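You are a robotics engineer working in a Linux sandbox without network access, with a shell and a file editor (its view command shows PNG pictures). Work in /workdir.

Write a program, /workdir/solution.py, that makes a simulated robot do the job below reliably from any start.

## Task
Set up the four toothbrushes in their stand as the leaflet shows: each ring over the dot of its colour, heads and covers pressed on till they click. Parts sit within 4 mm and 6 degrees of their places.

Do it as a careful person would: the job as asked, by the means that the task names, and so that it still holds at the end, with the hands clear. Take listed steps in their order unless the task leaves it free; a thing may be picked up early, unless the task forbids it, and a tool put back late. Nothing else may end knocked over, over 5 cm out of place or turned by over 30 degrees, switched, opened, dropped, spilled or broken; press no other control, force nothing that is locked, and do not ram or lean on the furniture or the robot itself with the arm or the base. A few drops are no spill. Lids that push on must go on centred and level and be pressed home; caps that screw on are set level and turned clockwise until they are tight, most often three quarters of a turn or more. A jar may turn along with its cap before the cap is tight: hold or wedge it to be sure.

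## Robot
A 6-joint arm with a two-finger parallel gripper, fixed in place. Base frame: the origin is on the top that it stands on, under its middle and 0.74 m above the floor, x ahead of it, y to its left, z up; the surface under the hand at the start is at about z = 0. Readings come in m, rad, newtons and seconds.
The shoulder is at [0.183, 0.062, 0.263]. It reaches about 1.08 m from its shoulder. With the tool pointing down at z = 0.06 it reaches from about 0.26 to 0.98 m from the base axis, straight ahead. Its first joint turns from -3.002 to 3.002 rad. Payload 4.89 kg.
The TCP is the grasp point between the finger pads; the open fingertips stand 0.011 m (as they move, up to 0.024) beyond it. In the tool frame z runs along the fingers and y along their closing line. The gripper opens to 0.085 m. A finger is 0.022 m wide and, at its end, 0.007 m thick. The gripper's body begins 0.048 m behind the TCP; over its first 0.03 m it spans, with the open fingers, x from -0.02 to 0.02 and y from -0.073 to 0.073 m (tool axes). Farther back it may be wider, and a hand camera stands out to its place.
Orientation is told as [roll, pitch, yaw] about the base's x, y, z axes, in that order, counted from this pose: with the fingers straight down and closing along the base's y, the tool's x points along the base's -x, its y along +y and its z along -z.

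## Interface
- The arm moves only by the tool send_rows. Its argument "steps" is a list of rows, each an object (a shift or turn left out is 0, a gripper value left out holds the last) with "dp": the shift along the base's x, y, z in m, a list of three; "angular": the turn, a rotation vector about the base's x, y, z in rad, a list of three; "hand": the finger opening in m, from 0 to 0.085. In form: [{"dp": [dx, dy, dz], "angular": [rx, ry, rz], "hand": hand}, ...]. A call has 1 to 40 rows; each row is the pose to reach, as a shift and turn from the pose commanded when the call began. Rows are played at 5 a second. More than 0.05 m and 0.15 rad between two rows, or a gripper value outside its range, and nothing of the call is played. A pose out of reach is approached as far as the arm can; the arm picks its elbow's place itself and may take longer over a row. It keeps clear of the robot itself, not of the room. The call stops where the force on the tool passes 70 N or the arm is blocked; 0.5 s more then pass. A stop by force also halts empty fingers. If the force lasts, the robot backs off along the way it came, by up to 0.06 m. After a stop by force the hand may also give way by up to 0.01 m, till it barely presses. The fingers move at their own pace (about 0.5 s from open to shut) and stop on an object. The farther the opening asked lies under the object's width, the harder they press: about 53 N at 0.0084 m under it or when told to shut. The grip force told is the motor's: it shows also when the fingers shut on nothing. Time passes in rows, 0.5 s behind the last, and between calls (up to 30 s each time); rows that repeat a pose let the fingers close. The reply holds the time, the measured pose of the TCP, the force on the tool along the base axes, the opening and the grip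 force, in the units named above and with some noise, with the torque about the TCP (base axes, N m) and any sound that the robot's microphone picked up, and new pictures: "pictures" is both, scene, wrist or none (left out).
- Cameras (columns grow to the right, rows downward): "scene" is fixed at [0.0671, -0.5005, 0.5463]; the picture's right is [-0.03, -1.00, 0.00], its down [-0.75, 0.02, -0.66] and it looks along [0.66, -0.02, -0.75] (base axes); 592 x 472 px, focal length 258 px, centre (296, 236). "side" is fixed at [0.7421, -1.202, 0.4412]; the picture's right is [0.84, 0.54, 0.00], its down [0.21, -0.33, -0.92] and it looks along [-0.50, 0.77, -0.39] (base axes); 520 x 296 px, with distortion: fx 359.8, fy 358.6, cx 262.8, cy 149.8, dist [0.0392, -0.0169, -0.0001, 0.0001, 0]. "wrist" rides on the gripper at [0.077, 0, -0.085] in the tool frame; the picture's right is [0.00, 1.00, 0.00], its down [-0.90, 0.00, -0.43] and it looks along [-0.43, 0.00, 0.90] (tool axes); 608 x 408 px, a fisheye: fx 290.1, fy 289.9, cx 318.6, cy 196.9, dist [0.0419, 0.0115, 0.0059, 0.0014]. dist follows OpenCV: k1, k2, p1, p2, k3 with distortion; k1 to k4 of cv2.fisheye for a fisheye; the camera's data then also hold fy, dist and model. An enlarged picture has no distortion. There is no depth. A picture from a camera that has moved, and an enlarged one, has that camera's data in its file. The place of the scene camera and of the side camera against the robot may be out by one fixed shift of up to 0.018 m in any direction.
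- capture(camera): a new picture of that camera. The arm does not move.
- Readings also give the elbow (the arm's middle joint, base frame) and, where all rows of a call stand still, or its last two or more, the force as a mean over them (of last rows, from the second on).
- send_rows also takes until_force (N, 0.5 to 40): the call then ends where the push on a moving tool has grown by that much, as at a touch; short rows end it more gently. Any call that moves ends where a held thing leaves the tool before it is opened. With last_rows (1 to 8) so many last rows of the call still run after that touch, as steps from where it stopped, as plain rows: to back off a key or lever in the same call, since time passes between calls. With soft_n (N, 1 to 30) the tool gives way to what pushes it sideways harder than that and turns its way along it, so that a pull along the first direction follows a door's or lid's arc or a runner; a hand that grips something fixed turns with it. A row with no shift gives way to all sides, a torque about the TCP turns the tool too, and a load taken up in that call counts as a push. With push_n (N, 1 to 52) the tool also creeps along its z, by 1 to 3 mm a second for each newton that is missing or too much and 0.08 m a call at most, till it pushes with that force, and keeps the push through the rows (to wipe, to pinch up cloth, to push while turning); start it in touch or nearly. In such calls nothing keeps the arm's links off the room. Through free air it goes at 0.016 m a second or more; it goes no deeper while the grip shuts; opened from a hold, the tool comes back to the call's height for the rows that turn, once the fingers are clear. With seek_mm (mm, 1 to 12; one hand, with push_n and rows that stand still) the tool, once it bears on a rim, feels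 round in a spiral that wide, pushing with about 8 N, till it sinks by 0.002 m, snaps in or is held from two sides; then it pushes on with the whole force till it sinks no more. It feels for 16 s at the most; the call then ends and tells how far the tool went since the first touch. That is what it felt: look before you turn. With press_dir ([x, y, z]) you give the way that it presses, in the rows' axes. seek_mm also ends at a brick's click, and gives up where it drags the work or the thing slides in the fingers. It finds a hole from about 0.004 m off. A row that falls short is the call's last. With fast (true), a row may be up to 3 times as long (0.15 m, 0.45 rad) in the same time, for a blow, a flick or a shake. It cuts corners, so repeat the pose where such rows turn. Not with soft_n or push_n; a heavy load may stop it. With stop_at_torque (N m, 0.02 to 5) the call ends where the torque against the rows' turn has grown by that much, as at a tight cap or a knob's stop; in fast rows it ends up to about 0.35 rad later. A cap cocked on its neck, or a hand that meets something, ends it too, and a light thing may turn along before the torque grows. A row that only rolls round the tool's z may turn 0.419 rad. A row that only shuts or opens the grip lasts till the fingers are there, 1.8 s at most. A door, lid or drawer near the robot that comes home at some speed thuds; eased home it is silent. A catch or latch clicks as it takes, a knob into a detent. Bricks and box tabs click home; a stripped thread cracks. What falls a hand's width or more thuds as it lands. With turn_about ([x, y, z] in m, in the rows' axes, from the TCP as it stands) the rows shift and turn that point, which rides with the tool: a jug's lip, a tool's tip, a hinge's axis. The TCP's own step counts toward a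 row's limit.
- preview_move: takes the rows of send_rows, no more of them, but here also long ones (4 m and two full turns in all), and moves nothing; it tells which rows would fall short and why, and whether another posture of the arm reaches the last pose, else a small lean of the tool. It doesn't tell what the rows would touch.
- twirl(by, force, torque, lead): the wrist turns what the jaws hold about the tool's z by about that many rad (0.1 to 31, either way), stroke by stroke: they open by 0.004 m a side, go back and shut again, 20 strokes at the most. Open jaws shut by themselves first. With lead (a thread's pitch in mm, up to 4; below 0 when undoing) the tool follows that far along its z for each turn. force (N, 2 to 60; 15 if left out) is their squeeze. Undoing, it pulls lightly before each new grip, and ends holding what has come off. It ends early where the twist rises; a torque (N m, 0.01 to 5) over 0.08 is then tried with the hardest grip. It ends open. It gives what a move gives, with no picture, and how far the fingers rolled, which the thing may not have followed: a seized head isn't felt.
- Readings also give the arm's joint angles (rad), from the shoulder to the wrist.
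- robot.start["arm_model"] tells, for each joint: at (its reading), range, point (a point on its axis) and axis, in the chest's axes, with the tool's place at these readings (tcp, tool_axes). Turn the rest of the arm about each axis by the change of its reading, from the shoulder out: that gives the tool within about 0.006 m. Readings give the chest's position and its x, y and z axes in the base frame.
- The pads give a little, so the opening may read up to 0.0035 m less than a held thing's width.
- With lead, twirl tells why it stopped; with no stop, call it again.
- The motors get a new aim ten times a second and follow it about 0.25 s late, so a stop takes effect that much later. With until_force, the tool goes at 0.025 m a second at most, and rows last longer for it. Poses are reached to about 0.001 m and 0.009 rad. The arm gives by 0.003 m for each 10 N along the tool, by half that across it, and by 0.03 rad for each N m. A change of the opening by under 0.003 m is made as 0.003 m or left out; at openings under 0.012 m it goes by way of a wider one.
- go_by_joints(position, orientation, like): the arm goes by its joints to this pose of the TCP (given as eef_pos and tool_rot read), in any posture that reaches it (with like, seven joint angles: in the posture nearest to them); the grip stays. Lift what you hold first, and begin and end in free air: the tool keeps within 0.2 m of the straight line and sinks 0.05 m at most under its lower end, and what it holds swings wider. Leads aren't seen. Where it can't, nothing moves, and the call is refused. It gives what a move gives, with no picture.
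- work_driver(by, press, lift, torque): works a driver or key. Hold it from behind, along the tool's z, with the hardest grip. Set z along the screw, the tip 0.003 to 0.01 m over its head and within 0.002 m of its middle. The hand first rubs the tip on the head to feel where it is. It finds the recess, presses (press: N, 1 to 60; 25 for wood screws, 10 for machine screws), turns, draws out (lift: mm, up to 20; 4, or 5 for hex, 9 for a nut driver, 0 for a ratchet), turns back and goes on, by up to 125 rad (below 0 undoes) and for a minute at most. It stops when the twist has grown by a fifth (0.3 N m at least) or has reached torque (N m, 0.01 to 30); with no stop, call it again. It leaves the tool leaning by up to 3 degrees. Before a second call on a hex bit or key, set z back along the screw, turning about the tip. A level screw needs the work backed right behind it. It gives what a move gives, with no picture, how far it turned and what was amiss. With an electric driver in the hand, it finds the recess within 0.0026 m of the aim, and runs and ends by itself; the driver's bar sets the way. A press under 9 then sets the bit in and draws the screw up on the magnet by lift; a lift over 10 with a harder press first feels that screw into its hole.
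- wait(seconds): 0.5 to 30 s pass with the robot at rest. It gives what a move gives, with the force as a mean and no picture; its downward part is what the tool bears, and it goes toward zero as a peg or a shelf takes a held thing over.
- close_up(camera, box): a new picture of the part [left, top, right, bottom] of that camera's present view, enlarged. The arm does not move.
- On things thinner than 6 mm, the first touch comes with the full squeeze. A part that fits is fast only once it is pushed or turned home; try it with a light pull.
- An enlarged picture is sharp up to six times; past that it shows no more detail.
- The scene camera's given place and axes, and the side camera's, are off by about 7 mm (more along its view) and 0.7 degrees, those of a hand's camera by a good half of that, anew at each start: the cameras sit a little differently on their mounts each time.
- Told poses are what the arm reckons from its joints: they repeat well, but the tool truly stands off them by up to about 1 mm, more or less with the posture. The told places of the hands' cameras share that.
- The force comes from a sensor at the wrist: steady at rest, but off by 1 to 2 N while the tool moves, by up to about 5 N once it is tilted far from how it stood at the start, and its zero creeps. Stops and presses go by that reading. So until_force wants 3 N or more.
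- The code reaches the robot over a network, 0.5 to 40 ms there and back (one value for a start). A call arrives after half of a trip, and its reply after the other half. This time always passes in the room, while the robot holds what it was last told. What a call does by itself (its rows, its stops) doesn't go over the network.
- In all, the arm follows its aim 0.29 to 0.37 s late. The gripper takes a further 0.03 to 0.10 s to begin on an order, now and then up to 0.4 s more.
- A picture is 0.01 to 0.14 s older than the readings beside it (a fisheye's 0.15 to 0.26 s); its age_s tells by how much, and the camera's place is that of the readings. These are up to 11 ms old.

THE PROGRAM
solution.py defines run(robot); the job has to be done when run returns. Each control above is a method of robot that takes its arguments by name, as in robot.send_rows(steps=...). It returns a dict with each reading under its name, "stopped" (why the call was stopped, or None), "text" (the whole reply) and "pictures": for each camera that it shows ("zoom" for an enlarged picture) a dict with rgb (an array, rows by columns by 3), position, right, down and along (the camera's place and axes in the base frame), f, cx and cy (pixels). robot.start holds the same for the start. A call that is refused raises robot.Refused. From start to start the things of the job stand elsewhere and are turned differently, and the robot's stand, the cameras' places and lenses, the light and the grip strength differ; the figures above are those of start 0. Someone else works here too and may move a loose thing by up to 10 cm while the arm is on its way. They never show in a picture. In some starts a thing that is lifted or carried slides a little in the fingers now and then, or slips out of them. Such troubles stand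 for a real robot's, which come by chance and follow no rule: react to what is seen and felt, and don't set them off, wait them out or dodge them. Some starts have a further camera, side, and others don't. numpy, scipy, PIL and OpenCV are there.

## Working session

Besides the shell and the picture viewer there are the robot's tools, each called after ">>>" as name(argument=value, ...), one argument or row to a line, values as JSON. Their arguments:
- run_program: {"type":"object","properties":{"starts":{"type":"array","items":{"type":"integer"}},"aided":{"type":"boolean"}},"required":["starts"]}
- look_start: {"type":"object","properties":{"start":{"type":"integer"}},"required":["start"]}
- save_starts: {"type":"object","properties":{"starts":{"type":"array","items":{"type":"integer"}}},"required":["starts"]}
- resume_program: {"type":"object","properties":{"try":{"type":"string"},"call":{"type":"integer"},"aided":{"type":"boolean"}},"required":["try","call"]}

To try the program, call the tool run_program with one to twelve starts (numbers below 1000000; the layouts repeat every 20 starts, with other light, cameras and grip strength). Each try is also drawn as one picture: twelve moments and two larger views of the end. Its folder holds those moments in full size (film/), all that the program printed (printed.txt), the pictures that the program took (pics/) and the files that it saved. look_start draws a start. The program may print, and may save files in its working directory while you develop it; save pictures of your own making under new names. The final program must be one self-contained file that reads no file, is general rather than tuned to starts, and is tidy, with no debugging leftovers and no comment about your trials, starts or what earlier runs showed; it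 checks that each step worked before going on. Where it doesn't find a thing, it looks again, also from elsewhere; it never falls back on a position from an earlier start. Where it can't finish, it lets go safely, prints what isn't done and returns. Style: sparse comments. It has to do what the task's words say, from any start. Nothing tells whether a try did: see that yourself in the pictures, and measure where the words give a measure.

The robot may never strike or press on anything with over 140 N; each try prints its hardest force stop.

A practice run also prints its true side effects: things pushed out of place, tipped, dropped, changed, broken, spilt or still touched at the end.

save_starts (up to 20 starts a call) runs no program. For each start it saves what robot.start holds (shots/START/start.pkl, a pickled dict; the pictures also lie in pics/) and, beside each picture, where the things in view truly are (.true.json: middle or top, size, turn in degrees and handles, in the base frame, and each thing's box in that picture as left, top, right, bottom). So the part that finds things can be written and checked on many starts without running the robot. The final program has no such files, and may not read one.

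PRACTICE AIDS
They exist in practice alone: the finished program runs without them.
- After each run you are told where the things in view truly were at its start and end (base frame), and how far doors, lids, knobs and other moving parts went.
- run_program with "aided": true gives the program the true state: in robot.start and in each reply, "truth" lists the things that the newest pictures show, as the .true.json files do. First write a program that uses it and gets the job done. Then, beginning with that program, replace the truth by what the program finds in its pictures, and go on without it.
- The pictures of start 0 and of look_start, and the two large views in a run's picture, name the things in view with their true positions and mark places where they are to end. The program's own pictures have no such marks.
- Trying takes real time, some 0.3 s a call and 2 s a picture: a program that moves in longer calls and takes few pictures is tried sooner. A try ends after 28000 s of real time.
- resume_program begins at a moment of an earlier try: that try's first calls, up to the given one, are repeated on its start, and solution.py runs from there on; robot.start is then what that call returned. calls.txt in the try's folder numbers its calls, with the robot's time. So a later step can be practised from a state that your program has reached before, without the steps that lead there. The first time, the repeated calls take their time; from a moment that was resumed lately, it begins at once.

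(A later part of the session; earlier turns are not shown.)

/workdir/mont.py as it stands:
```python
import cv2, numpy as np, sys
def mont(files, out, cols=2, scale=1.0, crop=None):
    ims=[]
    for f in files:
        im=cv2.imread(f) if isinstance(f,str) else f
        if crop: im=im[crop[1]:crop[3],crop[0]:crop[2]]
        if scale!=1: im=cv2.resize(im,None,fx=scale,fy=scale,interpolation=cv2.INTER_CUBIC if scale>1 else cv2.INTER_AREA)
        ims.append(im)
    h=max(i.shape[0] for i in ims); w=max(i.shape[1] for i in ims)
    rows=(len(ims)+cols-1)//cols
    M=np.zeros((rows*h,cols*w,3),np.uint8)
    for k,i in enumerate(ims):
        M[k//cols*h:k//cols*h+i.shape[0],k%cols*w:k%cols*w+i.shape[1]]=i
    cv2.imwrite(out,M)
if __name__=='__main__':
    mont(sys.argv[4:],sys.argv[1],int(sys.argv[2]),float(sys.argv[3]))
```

```bash
cd /workdir && cat src/d_view.py src/e_room.py src/f_arm.py
```

```text
# ---------------------------------------------------------------- pictures

class View:
    """A picture with its camera; `mount` corrects the told place and axes of the camera."""

    def __init__(self, picture, mount=np.zeros(6), tool=None, opening=0.0):
        self.rgb = np.ascontiguousarray(picture['rgb'])
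        self.tool, self.opening = tool, opening
        u, _, vt = np.linalg.svd(np.array([picture[k] for k in ('right', 'down', 'along')], float))
        self.told = Pose(picture['position'], (u @ vt).T)
        self.focal = np.array([picture['f'], picture.get('fy', picture['f'])])
        self.centre = np.array([picture['cx'], picture['cy']]) - 0.5
        self.model, self.dist = picture.get('model'), picture.get('dist')
        self.size = np.array(self.rgb.shape[1::-1])
        self.tone = np.sqrt(self.rgb.astype(np.float32) + 6)
        self.remount(mount)

    def remount(self, mount):
        self.pose = self.told @ Pose(mount[3:], turn(mount[:3]))
        return self

    def project(self, points):
        q = (np.asarray(points) - self.pose.p) @ self.pose.R
        r = np.maximum(np.hypot(q[..., 0], q[..., 1]), 1e-9)
        if self.model == 'fisheye':
            t = np.arctan2(r, q[..., 2])
            gain = t * np.polyval([*self.dist[3::-1], 1], t * t) / r
        else:
            gain = 1 / np.maximum(q[..., 2], 1e-6)
            if self.dist is not None:
                gain = gain * np.polyval([self.dist[1], self.dist[0], 1], np.minimum(r * gain, 1.2) ** 2)
        return q[..., :2] * gain[..., None] * self.focal + self.centre

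    def inside(self, pixels, border=2):
        return ((pixels >= border) & (pixels <= self.size - 1 - border)).all(-1)

    def scale(self, point):
        """Pixels for each metre at that point."""
        across = unit(np.cross(point - self.pose.p, self.pose.R[:, 1])) * MM
        return np.linalg.norm(self.project(point + across) - self.project(point)) / MM

    def colours(self, points):
        return sample(self.rgb, self.project(points)).astype(float)

    def behind_fingers(self, points):
        if self.tool is None:
            return np.zeros(points.shape[:-1], bool)
        w, tip = self.opening / 2, finger_tip(self.opening)
        eye = self.tool.inverse()(self.pose.p)
        ray = self.tool.inverse()(points) - eye
        ray[np.abs(ray) < 1e-9] = 1e-9
        hidden = np.zeros(points.shape[:-1], bool)
        boxes = [((-0.012, w + 0.0002, tip - 0.039), (0.012, w + 0.012, tip + 0.001)),
                 ((-0.02, w + 0.002, -0.08), (0.02, w + 0.05, tip - 0.038)),
                 ((-0.01, w + 0.002, tip - 0.04), (0.01, w + 0.022, tip - 0.012)),
                 ((-0.03, 0, -0.1), (0.03, 0.07, -0.06))]
        for (low, high), side in itertools.product(boxes, (1, -1)):
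            t = (np.array([low, high])[:, None] * (1, side, 1) - eye) / ray.reshape(-1, 3)
            enter, leave = t.min(0).max(-1), t.max(0).min(-1)
            hidden |= ((enter < leave) & (enter < 1) & (leave > 0)).reshape(hidden.shape)
        return hidden


def sample(image, pixels):
    flat = pixels.reshape(-1, 2).astype(np.float32)
    rows = np.resize(flat, (len(flat) // 1024 + 1, 1024, 2))
    out = cv2.remap(image, rows, None, cv2.INTER_LINEAR)
    return out.reshape(-1, *image.shape[2:])[:len(flat)].reshape(*pixels.shape[:-1], *image.shape[2:])


def hidden_by(shape, pose, points, eye):
    """Which of the points the shape hides from the eye."""
    if shape.clear:
        return np.zeros(len(points), bool)
    start = pose.inverse()(points)
    ray = unit(pose.inverse()(eye) - start)
    foot, axis, length, r0, r1, bore = (np.array(column) for column in zip(*shape.pieces))
    offset = start[:, None] - foot
    s, ds = (offset * axis).sum(-1), ray @ axis.T + 1e-12
    offset, across = offset - s[..., None] * axis, ray[:, None] - ds[..., None] * axis
    a, b = (across ** 2).sum(-1) + 1e-12, (offset * across).sum(-1)

    def chord(radius):
        root = np.sqrt(np.maximum(b * b - a * ((offset ** 2).sum(-1) - radius ** 2), 0))
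        return (-b - root) / a, (-b + root) / a

    ends = np.array([0.05 * MM - s, length - 0.05 * MM - s]) / ds
    enter, leave = chord(np.minimum(r0, r1) - 0.05 * MM)
    enter, leave = np.maximum(np.maximum(enter, ends.min(0)), 0), np.minimum(leave, ends.max(0))
    free = chord(bore + 0.05 * MM)
    through = (bore > 0) & (free[0] <= enter) & (leave <= free[1])
    return ((enter < leave) & ~through).any(-1)


def outline(shape, pose, view, others=()):
    """The edges that the view should show: points, their pixels, normals there and weights."""
    eye = pose.inverse()(view.pose.p)
    points, tangents, weights = [], [], []
    for centre, axis, r, weight in shape.circles:
        a = np.linspace(0, 2 * np.pi, int(np.clip(r * 5000, 8, 40)), endpoint=False)[:, None]
        u = unit(np.cross(axis, eye - centre))
        v = np.cross(axis, u)
        points.append(centre + r * (np.cos(a) * u + np.sin(a) * v))
        tangents.append(np.cos(a) * v - np.sin(a) * u)
        weights.append(np.full(len(a), weight))
    for a, b in shape.lines:
        points.append(np.linspace(a, b, 30))
        tangents.append(np.tile(unit(b - a), (30, 1)))
        weights.append(np.ones(30))
    for foot, axis, length, r0, r1, _ in shape.pieces:
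        along = (eye - foot) @ axis
        towards = eye - foot - along * axis
        cosine = (r0 + (r1 - r0) * along / length) / np.linalg.norm(towards)
        if abs(cosine) > 0.9 or length < 2 * MM:
            continue
        count = int(np.clip(length / (2 * MM), 3, 22))
        t = (np.arange(count)[:, None] + 0.5) / count
        for side in (1, -1):
            out = cosine * unit(towards) + side * np.sqrt(1 - cosine ** 2) * np.cross(axis, unit(towards))
            line = length * axis + (r1 - r0) * out
            points.append(foot + r0 * out + t * line)
            tangents.append(np.tile(unit(line), (count, 1)))
            weights.append(np.full(count, 1.5 if r0 > 1.5 * MM else 0.5))
    points, tangents, weights = pose(np.vstack(points)), np.vstack(tangents) @ pose.R.T, np.hstack(weights)
    pixels = view.project(points)
    keep = view.inside(pixels, 6) & ~view.behind_fingers(points)
    for other, place in [(shape, pose), *others]:
        keep &= ~hidden_by(other, place, points, view.pose.p)
    along = unit(view.project(points[keep] + tangents[keep] * 0.1 * MM) - pixels[keep])
    return points[keep], pixels[keep], along[:, ::-1] * (1, -1), weights[keep]


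def edge_strength(view, pixels, normals, blur):
    """0 to 1: how clear an edge with that normal lies at each pixel."""
    key = round(blur, 1)
    slopes = view.__dict__.setdefault('slopes', {})
    if key not in slopes:
        smooth = cv2.GaussianBlur(view.tone, (0, 0), blur)
        gx, gy = (cv2.Sobel(smooth, cv2.CV_32F, *d, scale=blur / 8) for d in ((1, 0), (0, 1)))
        tensor = np.dstack([(gx * gx).sum(2), (gx * gy).sum(2), (gy * gy).sum(2)])
        slopes[key] = tensor, max(6 * np.median(tensor[..., 0] + tensor[..., 2]), 0.003)
    tensor, floor = slopes[key]
    xx, xy, yy = np.moveaxis(sample(tensor, pixels), -1, 0)
    nx, ny = normals[..., 0], normals[..., 1]
    energy = np.maximum(xx * nx * nx + 2 * xy * nx * ny + yy * ny * ny, 0)
    return energy / (xx + yy + floor) * energy / (xx + yy + 1e-9), energy


def search(shape, poses, shifts, view, blur, others=()):
    """The pose and shift whose outline lies best on the picture's edges, and its score."""
    best = (0.0, poses[0])
    for pose in poses:
        points, _, normals, weights = outline(shape, pose, view, others)
        if len(points) < 12:
            continue
        pixels = view.project(points + shifts[:, None])
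        sigma = max(1.0, blur * view.scale(pose.at(shape.length / 2)))
        scores = edge_strength(view, pixels, normals, sigma)[0] @ weights / weights.sum()
        if scores.max() > best[0]:
            best = (scores.max(), pose.shifted(shifts[scores.argmax()]))
    return best[1], best[0]


def nearest_edges(view, pixels, normals, reach):
    """For each pixel, the way along its normal to the likeliest edge, and that edge's clarity."""
    steps = np.linspace(-2, 2, 33) * reach
    clarity, energy = edge_strength(view, pixels[:, None] + steps[:, None] * normals[:, None],
                                    normals[:, None], float(np.clip(round(reach / 3), 1, 3)))
    left, mid, right = energy[:, :-2], energy[:, 1:-1], energy[:, 2:]
    peaks = (mid > left) & (mid >= right)
    merit = peaks * clarity[:, 1:-1] * mid ** 0.25 * np.exp(-0.5 * (steps[1:-1] / reach) ** 2)
    i, k = np.arange(len(pixels)), merit.argmax(1)
    bend = np.minimum(left[i, k] - 2 * mid[i, k] + right[i, k], -1e-9)
    way = steps[k + 1] + np.clip(0.5 * (left[i, k] - right[i, k]) / bend, -1, 1) * (steps[1] - steps[0])
    return way, clarity[i, k + 1] * peaks[i, k]


def refine(shape, pose, views, spread, prior=None, frame=np.eye(3), others=()):
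    """Fits the outline to the edges. `spread` is how far the pose may lie from the prior:
    three shifts and three turns along the frame's axes. Returns the pose and the share that fits."""
    prior, share = prior or pose, 0.0
    for reach in np.array([1.0, 0.7, 0.5, 0.35, 0.25, 0.2, 0.2]) * MM:
        rows, ways, trust, counts = [], [], [], []
        for view in views:
            points, pixels, normals, weights = outline(shape, pose, view, others)
            if len(points) < 12:
                continue
            scale = view.scale(pose.at(shape.length / 2))
            way, clarity = nearest_edges(view, pixels, normals, max(reach * scale, 1.0))
            slope = np.stack([((view.project(points + 0.1 * MM * e) - pixels) * normals).sum(1)
                              for e in np.eye(3)], 1) / (0.1 * MM * scale)
            rows.append(np.hstack([slope @ frame, np.cross(points - pose.p, slope) @ frame]))
            ways.append(way / scale)
            trust.append(clarity * weights / weights.sum())
            counts.append(np.full(len(way), max(reach, 1.0 / scale)))
        if not rows:
            return pose, 0.0
        rows, ways, trust, width = np.vstack(rows), np.hstack(ways), np.hstack(trust), np.hstack(counts)
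        off = np.r_[(pose.p - prior.p) @ frame, turn_of(pose.R @ prior.R.T) @ frame]
        pull, step = 1 / np.array(spread) ** 2, np.zeros(6)
        for _ in range(4):
            fitting = trust / (1 + (2 * (ways - rows @ step) / width) ** 2) ** 2
            w = fitting * 30 / (width / 2) ** 2
            step = np.linalg.solve(rows.T * w @ rows + np.diag(pull), rows.T @ (w * ways) - pull * off)
        pose = Pose(pose.p + frame @ step[:3], turn(frame @ step[3:]) @ pose.R)
        share = (trust * (np.abs(ways - rows @ step) < width)).sum() / len(views)
    return pose, share


# ---------------------------------------------------------------- room for the hand

class Block:
    """An upright prism with a rounded rectangle for its plan; if `hollow`, all that lies round it."""

    def __init__(self, place, half, corner, top, hollow=False):
        self.place, self.half, self.corner, self.top, self.hollow = place, np.array(half), corner, top, hollow

    def beside(self, points):
        q = np.abs(((points - self.place.p) @ self.place.R)[..., :2]) - self.half + self.corner
        way = np.linalg.norm(np.maximum(q, 0), axis=-1) + np.minimum(q.max(-1), 0) - self.corner
        return -way if self.hollow else way


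def post(point, radius, top):
    return Block(upright(point), (radius, radius), radius, top)


def clearance(points, blocks):
    """The least distance from the points to the blocks; the last two axes are points and xyz."""
    least = np.full(points.shape[:-2], np.inf)
    for block in blocks:
        least = np.minimum(least, np.maximum(block.beside(points), points[..., 2] - block.top).min(-1))
    return least


def rise_needed(points, blocks, margin):
    """How far the points must rise to pass over the blocks."""
    rise = np.full(points.shape[:-2], -np.inf)
    for block in blocks:
        under = np.where(block.beside(points) < margin, block.top - points[..., 2], -np.inf)
        rise = np.maximum(rise, under.max(-1))
    return rise


def hand_points(opening):
    """Points on the fingers, the gripper's body, the camera and the wrist, in the tool frame."""
    w, tip = opening / 2 / MM, finger_tip(opening) / MM
    points = [(x, side * y, tip - back)
              for back, inner, outer, half in ((0, w, w + 7, 11), (6, w, w + 7, 11), (13, w, w + 8, 11),
                                               (22, w, w + 13, 11), (36, w, w + 24, 13), (50, w, w + 32, 16),
                                               (68, 18, (w + 95) / 2, 19), (86, 0, 65, 20))
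              for side in (1, -1) for y in np.linspace(inner, outer, 2 + back // 18)
              for x in np.linspace(-half, half, 7 if back < 10 else 3)]
    points += [(42 * np.cos(a), 42 * np.sin(a), z) for a in np.arange(12) * np.pi / 6 for z in (-80, -130, -180)]
    points += [(x, y, z) for x, z in ((45, -90), (62, -72), (80, -66), (98, -76), (100, -100)) for y in (-22, 0, 22)]
    return np.array(points) * MM


def body_points(shape, pose):
    """Points on a part's hull."""
    a = np.arange(8) * np.pi / 4
    return pose([(shape.radius * np.cos(t), shape.radius * np.sin(t), z)
                 for t in a for z in np.linspace(0, 0.7 * shape.length, 4)])


# ---------------------------------------------------------------- the arm

class Trouble(Exception):
    """A step did not work."""


class Dropped(Trouble):
    """The held part left the fingers."""


class Arm:
    SHIFT_STEP, TURN_STEP = MM, 0.5 * DEG

    def __init__(self, robot):
        self.robot = robot
        start, model = robot.start, robot.start['arm_model']
        self.moving = [i for i, axis in enumerate(model['axis']) if np.any(axis)]
        chest = Pose(start['chest position'], np.array(start['chest axes']).T)
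        self.rest = np.array(model['at'])[self.moving]
        self.limits = np.array(model['range'])[self.moving].T
        self.pivots = chest(np.array(model['point'])[self.moving])
        self.axes = unit(np.array(model['axis'])[self.moving]) @ chest.R.T
        self.rest_tool = chest @ Pose(model['tcp'], np.array(model['tool_axes']).T)
        self.mount, self.opening, self.clicks = np.zeros(6), min(start['gripper_width'], 0.085), 0
        self.read(start)
        self.aim = self.tool
        self.eye = View(start['pictures']['wrist'])
        self.eye_in_tool = self.tool.inverse() @ self.eye.told

    def read(self, reply):
        self.tool = Pose(reply['eef_pos'], Rotation.from_euler('xyz', reply['tool_rot']).as_matrix() @ DOWN)
        self.joints = np.array(reply['joint angles'])[self.moving]
        self.force = np.array(reply['contact_force'])
        self.width = reply['gripper_width']
        self.clicks += any(word in str(reply.get('heard')) for word in ('snap', 'click'))
        return reply

    def chain(self, joints):
        """The tool's pose, its Jacobian and the joints' places at these joint angles."""
        R, p, pivots, axes = np.eye(3), np.zeros(3), [], []
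        for pivot, axis, angle in zip(self.pivots, self.axes, joints - self.rest):
            pivots.append(R @ pivot + p)
            axes.append(R @ axis)
            R = R @ turn(axis * angle)
            p = pivots[-1] - R @ pivot
        tool, pivots, axes = Pose(p, R) @ self.rest_tool, np.array(pivots), np.array(axes)
        return tool, np.hstack([np.cross(axes, tool.p - pivots), axes]).T, pivots

    def solve(self, goal):
        """The joint angles for a pose, or None where the arm cannot comfortably take it."""
        bearing = np.arctan2(*(goal.p - self.pivots[0])[1::-1])
        joints = np.array([bearing - 0.2, 0.3, 1.5, 1.8, np.pi / 2, 0.0])
        joints[5] = joints[0] - tool_angles(goal.R)[0]
        low, high = self.limits[0] + 0.06, self.limits[1] - 0.06
        low[2] += 0.22
        for _ in range(25):
            tool, jacobian, _ = self.chain(joints)
            error = np.r_[goal.p - tool.p, turn_of(goal.R @ tool.R.T)]
            if np.abs(error).max() < 5e-4:
                joints[5] = wrap(joints[5])
                return joints if low[5] < joints[5] < high[5] else None
            step = np.linalg.solve(jacobian.T @ jacobian + 1e-5 * np.eye(6), jacobian.T @ error)
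            joints = joints + step / max(1.0, 2 * np.abs(step).max())
            joints[:5] = np.clip(joints[:5], low[:5], high[:5])
        return None

    def easy_yaw(self, point):
        """The yaw that leaves the last joint in the middle of its range there."""
        return np.arctan2(*(point - self.pivots[0])[1::-1]) - 0.2

    def reaches(self, *poses):
        """Whether the arm can take all the poses; near its own base the robot is asked about the last."""
        if any(self.solve(pose) is None for pose in poses):
            return False
        goal = poses[-1]
        if np.linalg.norm((goal.p - self.pivots[0])[:2]) > 0.33:
            return True
        rows = [{'dp': (pose.p - self.aim.p).tolist(), 'angular': turn_of(pose.R @ self.aim.R.T).tolist()} for pose in poses[-2:]]
        return 'fall short' not in self.robot.preview_move(steps=rows)['text']

    def send(self, poses, **options):
        """Plays the poses as rows. Returns the reply."""
        while True:
            turns = [turn_of(pose.R @ self.aim.R.T) for pose in poses[:40]]
            count = next((i for i, t in enumerate(turns) if np.linalg.norm(t) > 2.8), len(turns))
            rows = [{'dp': (pose.p - self.aim.p).tolist(), 'angular': t.tolist(), 'hand': self.opening}
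                    for pose, t in zip(poses[:count], turns)]
            reply = self.read(self.robot.send_rows(steps=rows, **options))
            self.aim, poses = poses[count - 1], poses[count:]
            if reply['stopped'] or (poses and np.linalg.norm(self.aim.p - self.tool.p) > 0.01):
                self.aim, poses = self.tool, []
            if 'left the tool' in (reply['stopped'] or ''):
                raise Dropped('it slipped out of the fingers')
            if not poses:
                return reply

    def follow(self, corners, step=0.04, hold=2, **options):
        """Goes through the poses by straight lines; tells whether it got to the last."""
        poses, last = [], self.aim
        for corner in corners:
            twist = turn_of(corner.R @ last.R.T)
            count = int(max(np.linalg.norm(corner.p - last.p) / step, np.linalg.norm(twist) / 0.14)) + 1
            poses += [Pose(last.p + (corner.p - last.p) * t, turn(twist * t) @ last.R)
                      for t in np.arange(1, count + 1) / count]
            last = corner
        reply = self.send(poses + [last] * hold, **options)
        self.aim = self.tool
        return not reply['stopped'] and np.linalg.norm(self.tool.p - last.p) < 4 * MM

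    def settle(self, goal, lever):
        """Puts the point `lever` of the tool exactly in place. The arm moves in whole steps of
        shift and turn, so a slight tilt makes up what lies between two shifts."""
        for gain in (1, 0.75, 0.75):
            twist = turn_of(goal.R @ self.tool.R.T)
            turns = np.vstack([np.zeros(3), np.round(twist / self.TURN_STEP) + lattice(1, 1)]) * self.TURN_STEP
            left = goal(lever) - self.tool(lever) - np.cross(turns, self.tool.R @ lever)
            shifts = np.round(left / self.SHIFT_STEP) * self.SHIFT_STEP
            cost = np.hypot(np.linalg.norm((left - shifts)[:, :2], axis=1), 0.012 * np.linalg.norm(turns - twist, axis=1))
            best = cost.argmin()
            if cost[0] < cost[best] + 0.1 * MM and not shifts[0, :2].any() and abs(shifts[0, 2]) < 1.5 * MM:
                return
            self.shift(gain * shifts[best], gain * turns[best])

    def shift(self, by, twist=np.zeros(3)):
        return self.send([Pose(self.aim.p + by, turn(twist) @ self.aim.R)] * 2)

    def grip(self, opening):
        self.opening = opening
        self.send([self.aim] * 3)

    def picture(self, points=None):
        """A wrist picture, enlarged round the points if any are given."""
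        if points is None:
            picture = self.robot.capture(camera='wrist')['pictures']['wrist']
        else:
            self.eye.told = self.tool @ self.eye_in_tool
            pixels = self.eye.remount(self.mount).project(points)
            half = np.clip(np.ptp(pixels, axis=0).max() / 2 + 6, 34, 200)
            middle = np.clip((pixels.min(0) + pixels.max(0)) / 2, half, self.eye.size - half)
            box = [int(v) for v in (*(middle - half), *(middle + half))]
            picture = self.robot.close_up(camera='wrist', box=box)['pictures']['zoom']
        return View(picture, self.mount, self.tool, self.width)
```

```bash
cd /workdir && cat src/g_find.py && cat dbg.py build.py ed.py dev.py
```

```text
# ---------------------------------------------------------------- finding things

def top_view(view, middle, reach, step):
    """The picture laid onto the level plane through `middle`: places, colours and which are in sight."""
    ticks = np.arange(-reach, reach, step)
    places = middle + ticks[None, :, None] * X + ticks[:, None, None] * Y
    pixels = view.project(places)
    ahead = (places - view.pose.p) @ view.pose.R[:, 2] > 0
    return places, sample(view.rgb, pixels).astype(np.float32), view.inside(pixels) & ahead


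def peaks_of(score, spacing, count):
    score, found = score.copy(), []
    for _ in range(count):
        at = np.unravel_index(score.argmax(), score.shape)
        found.append(at)
        cv2.circle(score, (int(at[1]), int(at[0])), int(spacing), -1e9, -1)
    return found


def find_slabs(view, shape, count):
    """Rough places of the dark stand or of the blue trays on the wooden top, with their merit."""
    step, along = 5 * MM, view.pose.R[:, 2]
    middle = (view.pose.p + unit(along * (1, 1, 0) + 1e-9) * 0.3) * (1, 1, 0) + Z * shape.length * 0.7
    places, rgb, seen = top_view(view, middle, 0.8, step)
    blueness = (rgb[..., 2] - rgb[..., 0]) / (rgb[..., 2] + rgb[..., 0] + 20)
    light = rgb.sum(-1) / 3
    wood = seen & (blueness < -0.12) & (light > 50)
    if wood.sum() < 500:
        return []
    if shape is STAND:
        half, own = STAND_HALF, (light < 0.72 * np.median(light[wood])) & (np.abs(blueness) < 0.15) & (light > 12)
    else:
        half, own = TRAY_HALF, (blueness > 0.04) & (light > 0.4 * np.median(light[wood]))
    own, wood = (own & seen).astype(np.float32), wood.astype(np.float32)
    ticks = np.arange(-36, 37) * step
    patch = ticks[None, :, None] * X + ticks[:, None, None] * Y
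    yaws, scores = np.arange(-90, 90, 4) * DEG, []
    for yaw in yaws:
        way = Block(upright((0, 0, 0), yaw), half, 14 * MM, 0).beside(patch)
        inner, rim = ((mask / mask.sum()).astype(np.float32) for mask in (way < 0, (way > 0) & (way < 0.03)))
        scores.append(cv2.filter2D(own, -1, inner) * cv2.filter2D(1 + wood - own, -1, rim) / 2)
    best, which = np.max(scores, 0), np.argmax(scores, 0)
    return [(best[at], upright(places[at] * (1, 1, 0), yaws[which[at]])) for at in peaks_of(best, 0.12 / step, count)]


def fit_level(shape, guess, view, reach, swing, others=(), fine=False, spread=(0.02, 0.02, 1e-4, 1e-4, 1e-4, 0.1)):
    """Fits the stand or a tray near the guess. Returns the pose and the share that fits."""
    step = 0.5 * MM if fine else 2 * MM
    poses = [guess.spun(a) for a in lattice(swing, step / 0.08, [(1,)])[:, 0]]
    pose, _ = search(shape, poses, lattice(reach, step), view, 0.6 * step, others)
    return refine(shape, pose, [view], spread, others=others)


def see_button(pose, view):
    """The handle's pose spun so that its face is where the dark button shows; None where it does not show."""
    angles = np.arange(-180, 180) * DEG
    out = np.c_[np.cos(angles), np.sin(angles), 0 * angles]
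    points = pose((13.3 * out[:, None] + np.array([89.5, 96.5, 97.5, 98.5, 105.5])[:, None] * Z) * MM)
    light = view.colours(points).sum(-1) + 10
    dark = 1 - light[:, 1:4].mean(1) / light[:, ::4].mean(1)
    seen = (out @ unit(pose.inverse()(view.pose.p) * (1, 1, 0)) > 0.42) & ~view.behind_fingers(points).any(1)
    button = np.clip((19.5 * DEG - np.abs(wrap(angles[:, None] - angles))) / (3 * DEG) + 0.5, 0, 1)[:, seen]
    gain = (button @ dark[seen]) / np.sqrt((button ** 2).sum(1) + 1e-9)
    best = gain.argmax()
    return pose.spun(angles[best]) if gain[best] > 1.1 else None


def tint(rgb):
    rgb = np.log(np.asarray(rgb, float) + 8)
    return rgb[..., ::2] - rgb[..., 1:2]


def read_dots(stand, view):
    """The stand's pose, facing the side that has blue on the left, and each hole's colour with its tint."""
    patch = lattice(2 * MM, MM)
    tints = tint(np.median(view.colours(stand(DOTS)[:, :, None] + patch).reshape(4, -1, 3), axis=1))
    grey = tint(np.median(view.colours(stand(DOTS * (0.7, 0.65, 1)).reshape(-1, 1, 3) + patch), axis=(0, 1)))
    likeness = {name: unit(tints - grey) @ unit(tint(rgb)) for name, rgb in COLOURS.items()}
    order = max(itertools.permutations(COLOURS), key=lambda names: sum(likeness[n][i] for i, n in enumerate(names)))
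    if min(likeness[n][i] for i, n in enumerate(order)) < 0.7:
        return stand, None
    dots = list(zip(order, tints))
    return (stand, dict(dots)) if order.index('blue') < 2 else (stand.spun(np.pi), dict(dots[::-1]))


def calibrate(sightings, stand):
    """The wrist camera's mount and the stand's pose from (view, pixels of the dots) seen from all round."""
    def placed(x):
        return stand.shifted(x[6:9]).spun(x[9])

    def misses(x):
        dots = placed(x)(DOTS.reshape(-1, 3))
        return np.hstack([(view.remount(x[:6]).project(dots) - pixels).ravel() / view.scale(stand.p) / MM
                          for view, pixels in sightings] + [x[:6] / 0.1])

    fit = least_squares(misses, np.zeros(10), loss='soft_l1', f_scale=0.3, x_scale=MM)
    return fit.x[:6], placed(fit.x), np.sqrt(np.mean(fit.fun ** 2)) * MM


def ring_blobs(view, middle, reach, colour):
    """Places that show a ring of that tint, the likeliest first."""
    places, rgb, seen = top_view(view, middle * (1, 1, 0) + Z * 0.01, reach, MM)
    along, across = np.moveaxis(tint(rgb) @ np.array([unit(colour), unit(colour)[::-1] * (1, -1)]).T, -1, 0)
    alike = np.clip(along / np.linalg.norm(colour), 0, 1.1) ** 2 * np.exp(-(across / 0.25) ** 2) * seen
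    r = np.hypot(*np.mgrid[-20:21, -20:21])
    inner, outer = ((mask / mask.sum()).astype(np.float32) for mask in ((r > 4) & (r < 9), (r > 13) & (r < 20)))
    score = cv2.filter2D(alike.astype(np.float32), -1, inner - 1.2 * outer)
    return [places[at] for at in peaks_of(score, 15, 4) if score[at] > 0.15]
# ---- development wrapper: records calls, pictures and fits
import pickle as _pk, time as _tm, traceback as _tb
np.set_printoptions(precision=1,suppress=True,linewidth=220)
_L=[]; _S=dict(truth=None,t=0,n=0,job=None,depth=0,cpu=_tm.process_time())
_F=open('trace.txt','w')
def _say(*a): print('%3d'%_S['n'],' '*_S['depth'],*a,file=_F); _F.flush()
def _show(p): return '%s yaw %.1f tilt %.1f'%(p.p*1000,p.yaw/DEG,p.tilt/DEG) if p else None
_K={}
def _watch(T):
    j=_S['job']
    for t in T:
        c=np.array(t['centre']); known=_K.setdefault(t['name'],[])
        if j and j.held and j.held.name in t['name'] and np.linalg.norm(c-(j.arm.tool@j.in_hand).at(j.held.shape.length/2))<0.02: continue
        if not any(np.linalg.norm(c-k)<0.004 for k in known):
            known.append(c)
            if _S['n']>0 and not (j and j.stand and c[2]>0.07 and np.linalg.norm((j.stand(HOLES)-c)[:,:2],axis=1).min()<0.005 and t['tilt']<5): _say('NEW',t['name'],c*1000,t['yaw'],t['tilt'])
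class _Robot:
    def __init__(s,r): s.r=r; s.start=r.start; _S['truth']=r.start.get('truth'); _watch(_S['truth'] or [])
    def __getattr__(s,n):
        def f(**k):
            r=getattr(s.r,n)(**k); _S['n']+=1
            if r.get('truth'): _S['truth']=r['truth']; _watch(r['truth'])
            if n=='send_rows':
                _say('.',len(k['steps']),'rows',np.array(r['eef_pos'])*1000,'F',np.array(r['contact_force']),'w %.1f'%(r['gripper_width']*1000),r.get('heard') or '',(r['stopped'] or '')[:70])
            if n in('capture','close_up'):
                pic=list(r['pictures'].values())[0]; j=_S['job']
                _L.append(dict(pic={a:b for a,b in pic.items() if a!='rgb'},png=cv2.imencode('.jpg',pic['rgb'][...,::-1],[1,97,cv2.IMWRITE_JPEG_SAMPLING_FACTOR,cv2.IMWRITE_JPEG_SAMPLING_FACTOR_444])[1].tobytes(),n=_S['n'],truth=_S['truth'],camera=k['camera'],fits=[],mount=j.arm.mount,tool=(j.arm.tool.p,j.arm.tool.R),width=j.arm.width,held=j.held and (j.held.name,j.in_hand.p.copy(),j.in_hand.R)))
                _say('picture',len(_L)-1)
            return r
        return f
_refine=refine
def refine(shape,pose,views,spread,*a,**k):
    out=_refine(shape,pose,views,spread,*a,**k)
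    name=next(n for n,s in {**SHAPES,'stand':STAND,'tray':TRAY}.items() if s is shape)
    mid=out[0].at(shape.length/2); T=[t for t in _S['truth'] or [] if name in t['name']]; extra=''
    if T:
        t=min(T,key=lambda t:np.linalg.norm(t['centre']-mid)); extra='| err %s yaw %.1f (tilt %s)'%((mid-t['centre'])*1000,wrap(out[0].yaw+np.pi/2-t['yaw']*DEG)/DEG,t['tilt'])
    _say('fit',name,_show(out[0]),'share %.2f'%out[1],extra)
    if _L: _L[-1]['fits'].append((name,out[0].p,out[0].R,out[1]))
    return out
_calibrate=calibrate
def calibrate(*a):
    out=_calibrate(*a); _say('mount',out[0][:3]/DEG,out[0][3:]*1000,_show(out[1]),'rms %.2f'%(out[2]*1000)); return out
def _brief(x):
    if isinstance(x,Part): return (x.colour or '')+x.name
    if isinstance(x,Pose): return _show(x)
    if isinstance(x,View): return ''
    if isinstance(x,float): return '%.4f'%x
    if isinstance(x,np.ndarray): return x*1000
    return x
def _trace(name):
    f=getattr(Job,name)
    def g(s,*a,**k):
        _S['job']=s; _say('>',name,*[_brief(x) for x in a if not isinstance(x,Pose)]); _S['depth']+=1
        try:
            out=f(s,*a,**k)
            if name=='plan_grip': _say('= grip',out.p*1000,tool_angles(out.R)/DEG)
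            elif out is not None: _say('=',_brief(out))
            return out
        except Trouble as e:
            _say('!',repr(e)); raise
        finally: _S['depth']-=1
    setattr(Job,name,g)
for _n,_f in list(vars(Job).items()):
    if callable(_f) and _n not in ('__init__','blocks','others','route','travel','viewpoint','look_at','guesses','fence','furnish','floor','home','room','rise','member','height','fixed_views','best_spin','choose') and not _n.startswith('_'): _trace(_n)
_run=run
def run(robot):
    t=_tm.time()
    try: _run(_Robot(robot))
    except Exception: print(_tb.format_exc()[-200:]); _say(_tb.format_exc())
    finally:
        _pk.dump(_L,open('log.pkl','wb')); print('real %.0f s, cpu %.0f s, pictures %d'%(_tm.time()-t,_tm.process_time()-_S['cpu'],len(_L)))
import glob,sys
src=''.join(open(f).read() for f in sorted(glob.glob('/workdir/src/[a-h]_*.py')))
for extra in sys.argv[1:]: src+='\n\n'+open(extra).read()
open('/workdir/solution.py','w').write(src)
def sub(f,a,b,count=1):
    p='/workdir/src/'+f; s=open(p).read()
    assert s.count(a)>=1,(f,a)
    assert count!=1 or s.count(a)==1,(f,a,s.count(a))
    open(p,'w').write(s.replace(a,b))
def between(f,a,b,new):
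    p='/workdir/src/'+f; s=open(p).read()
    i=s.index(a); j=s.index(b,i+1) if b else len(s)
    open(p,'w').write(s[:i]+new+s[j:])
import glob,pickle
from mont import mont
exec(''.join(open(f).read() for f in sorted(glob.glob('/workdir/src/[a-h]_*.py'))))
np.set_printoptions(precision=2,suppress=True,linewidth=200)
def overlay(view,items,crop=None,zoom=1.5,gamma=0.7):
    im=(255*(view.rgb[...,::-1]/255.)**gamma).astype(np.uint8); o=np.zeros(2)
    if crop:
        uv=np.vstack([outline(s,p,view)[1] for s,p in items]); c=(uv.min(0)+uv.max(0))/2; h=(uv.max(0)-uv.min(0)).max()/2+12
        o=c-h; zoom=crop/(2*h)
        im=cv2.warpAffine(im,np.array([[zoom,0,-o[0]*zoom],[0,zoom,-o[1]*zoom]]),(crop,crop),flags=cv2.INTER_CUBIC)
    else: im=cv2.warpAffine(im,np.array([[zoom,0,0],[0,zoom,0.]]),(int(view.size[0]*zoom),int(view.size[1]*zoom)),flags=cv2.INTER_CUBIC)
    for s,p in items:
        for uv in outline(s,p,view,[i for i in items if i[1] is not p])[1]:
            cv2.circle(im,tuple(np.round((uv-o)*zoom*16).astype(int).tolist()),16,(0,0,255),-1,cv2.LINE_AA,4)
    return im
def show(p): return '%s yaw %.1f tilt %.2f'%(p.p*1000,p.yaw/DEG,p.tilt/DEG)
MOUNT0=np.r_[np.radians([0.02,0.73,0.43]),np.array([-1.9,2.3,-3.27])/1000]
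def old(run,i,w=0.085):
    l=pickle.load(open(f'/workdir/runs/{run}/log.pkl','rb'))[i]
    return View(l['pic'],MOUNT0,Pose(l['p'],l['R']),w)
ALL={**SHAPES,'stand':STAND,'tray':TRAY}
def load(run):
    L=pickle.load(open(glob.glob(f'/workdir/runs/{run}*/log.pkl')[0],'rb'))
    return L
def view_of(l,mount=None):
    pic=dict(l['pic'],rgb=cv2.imdecode(np.frombuffer(l['png'],np.uint8),1)[...,::-1])
    if l['camera']!='wrist': return View(pic)
    return View(pic,l['mount'] if mount is None else mount,Pose(*l['tool']),l['width'])
def sheet(run,ids,cols=3,size=608,marks=True,out='/workdir/v/a.png',crop=False):
    L=load(run); ims=[]
    for i in ids:
        v=view_of(L[i]); items=[(ALL[n],Pose(p,R)) for n,p,R,q in L[i]['fits']] if marks else []
        im=overlay(v,items,size if crop and items else None,zoom=size/608); cv2.putText(im,str(i),(3,20),0,0.7,(0,255,0),2); ims.append(im)
    mont(ims,out,cols)
```

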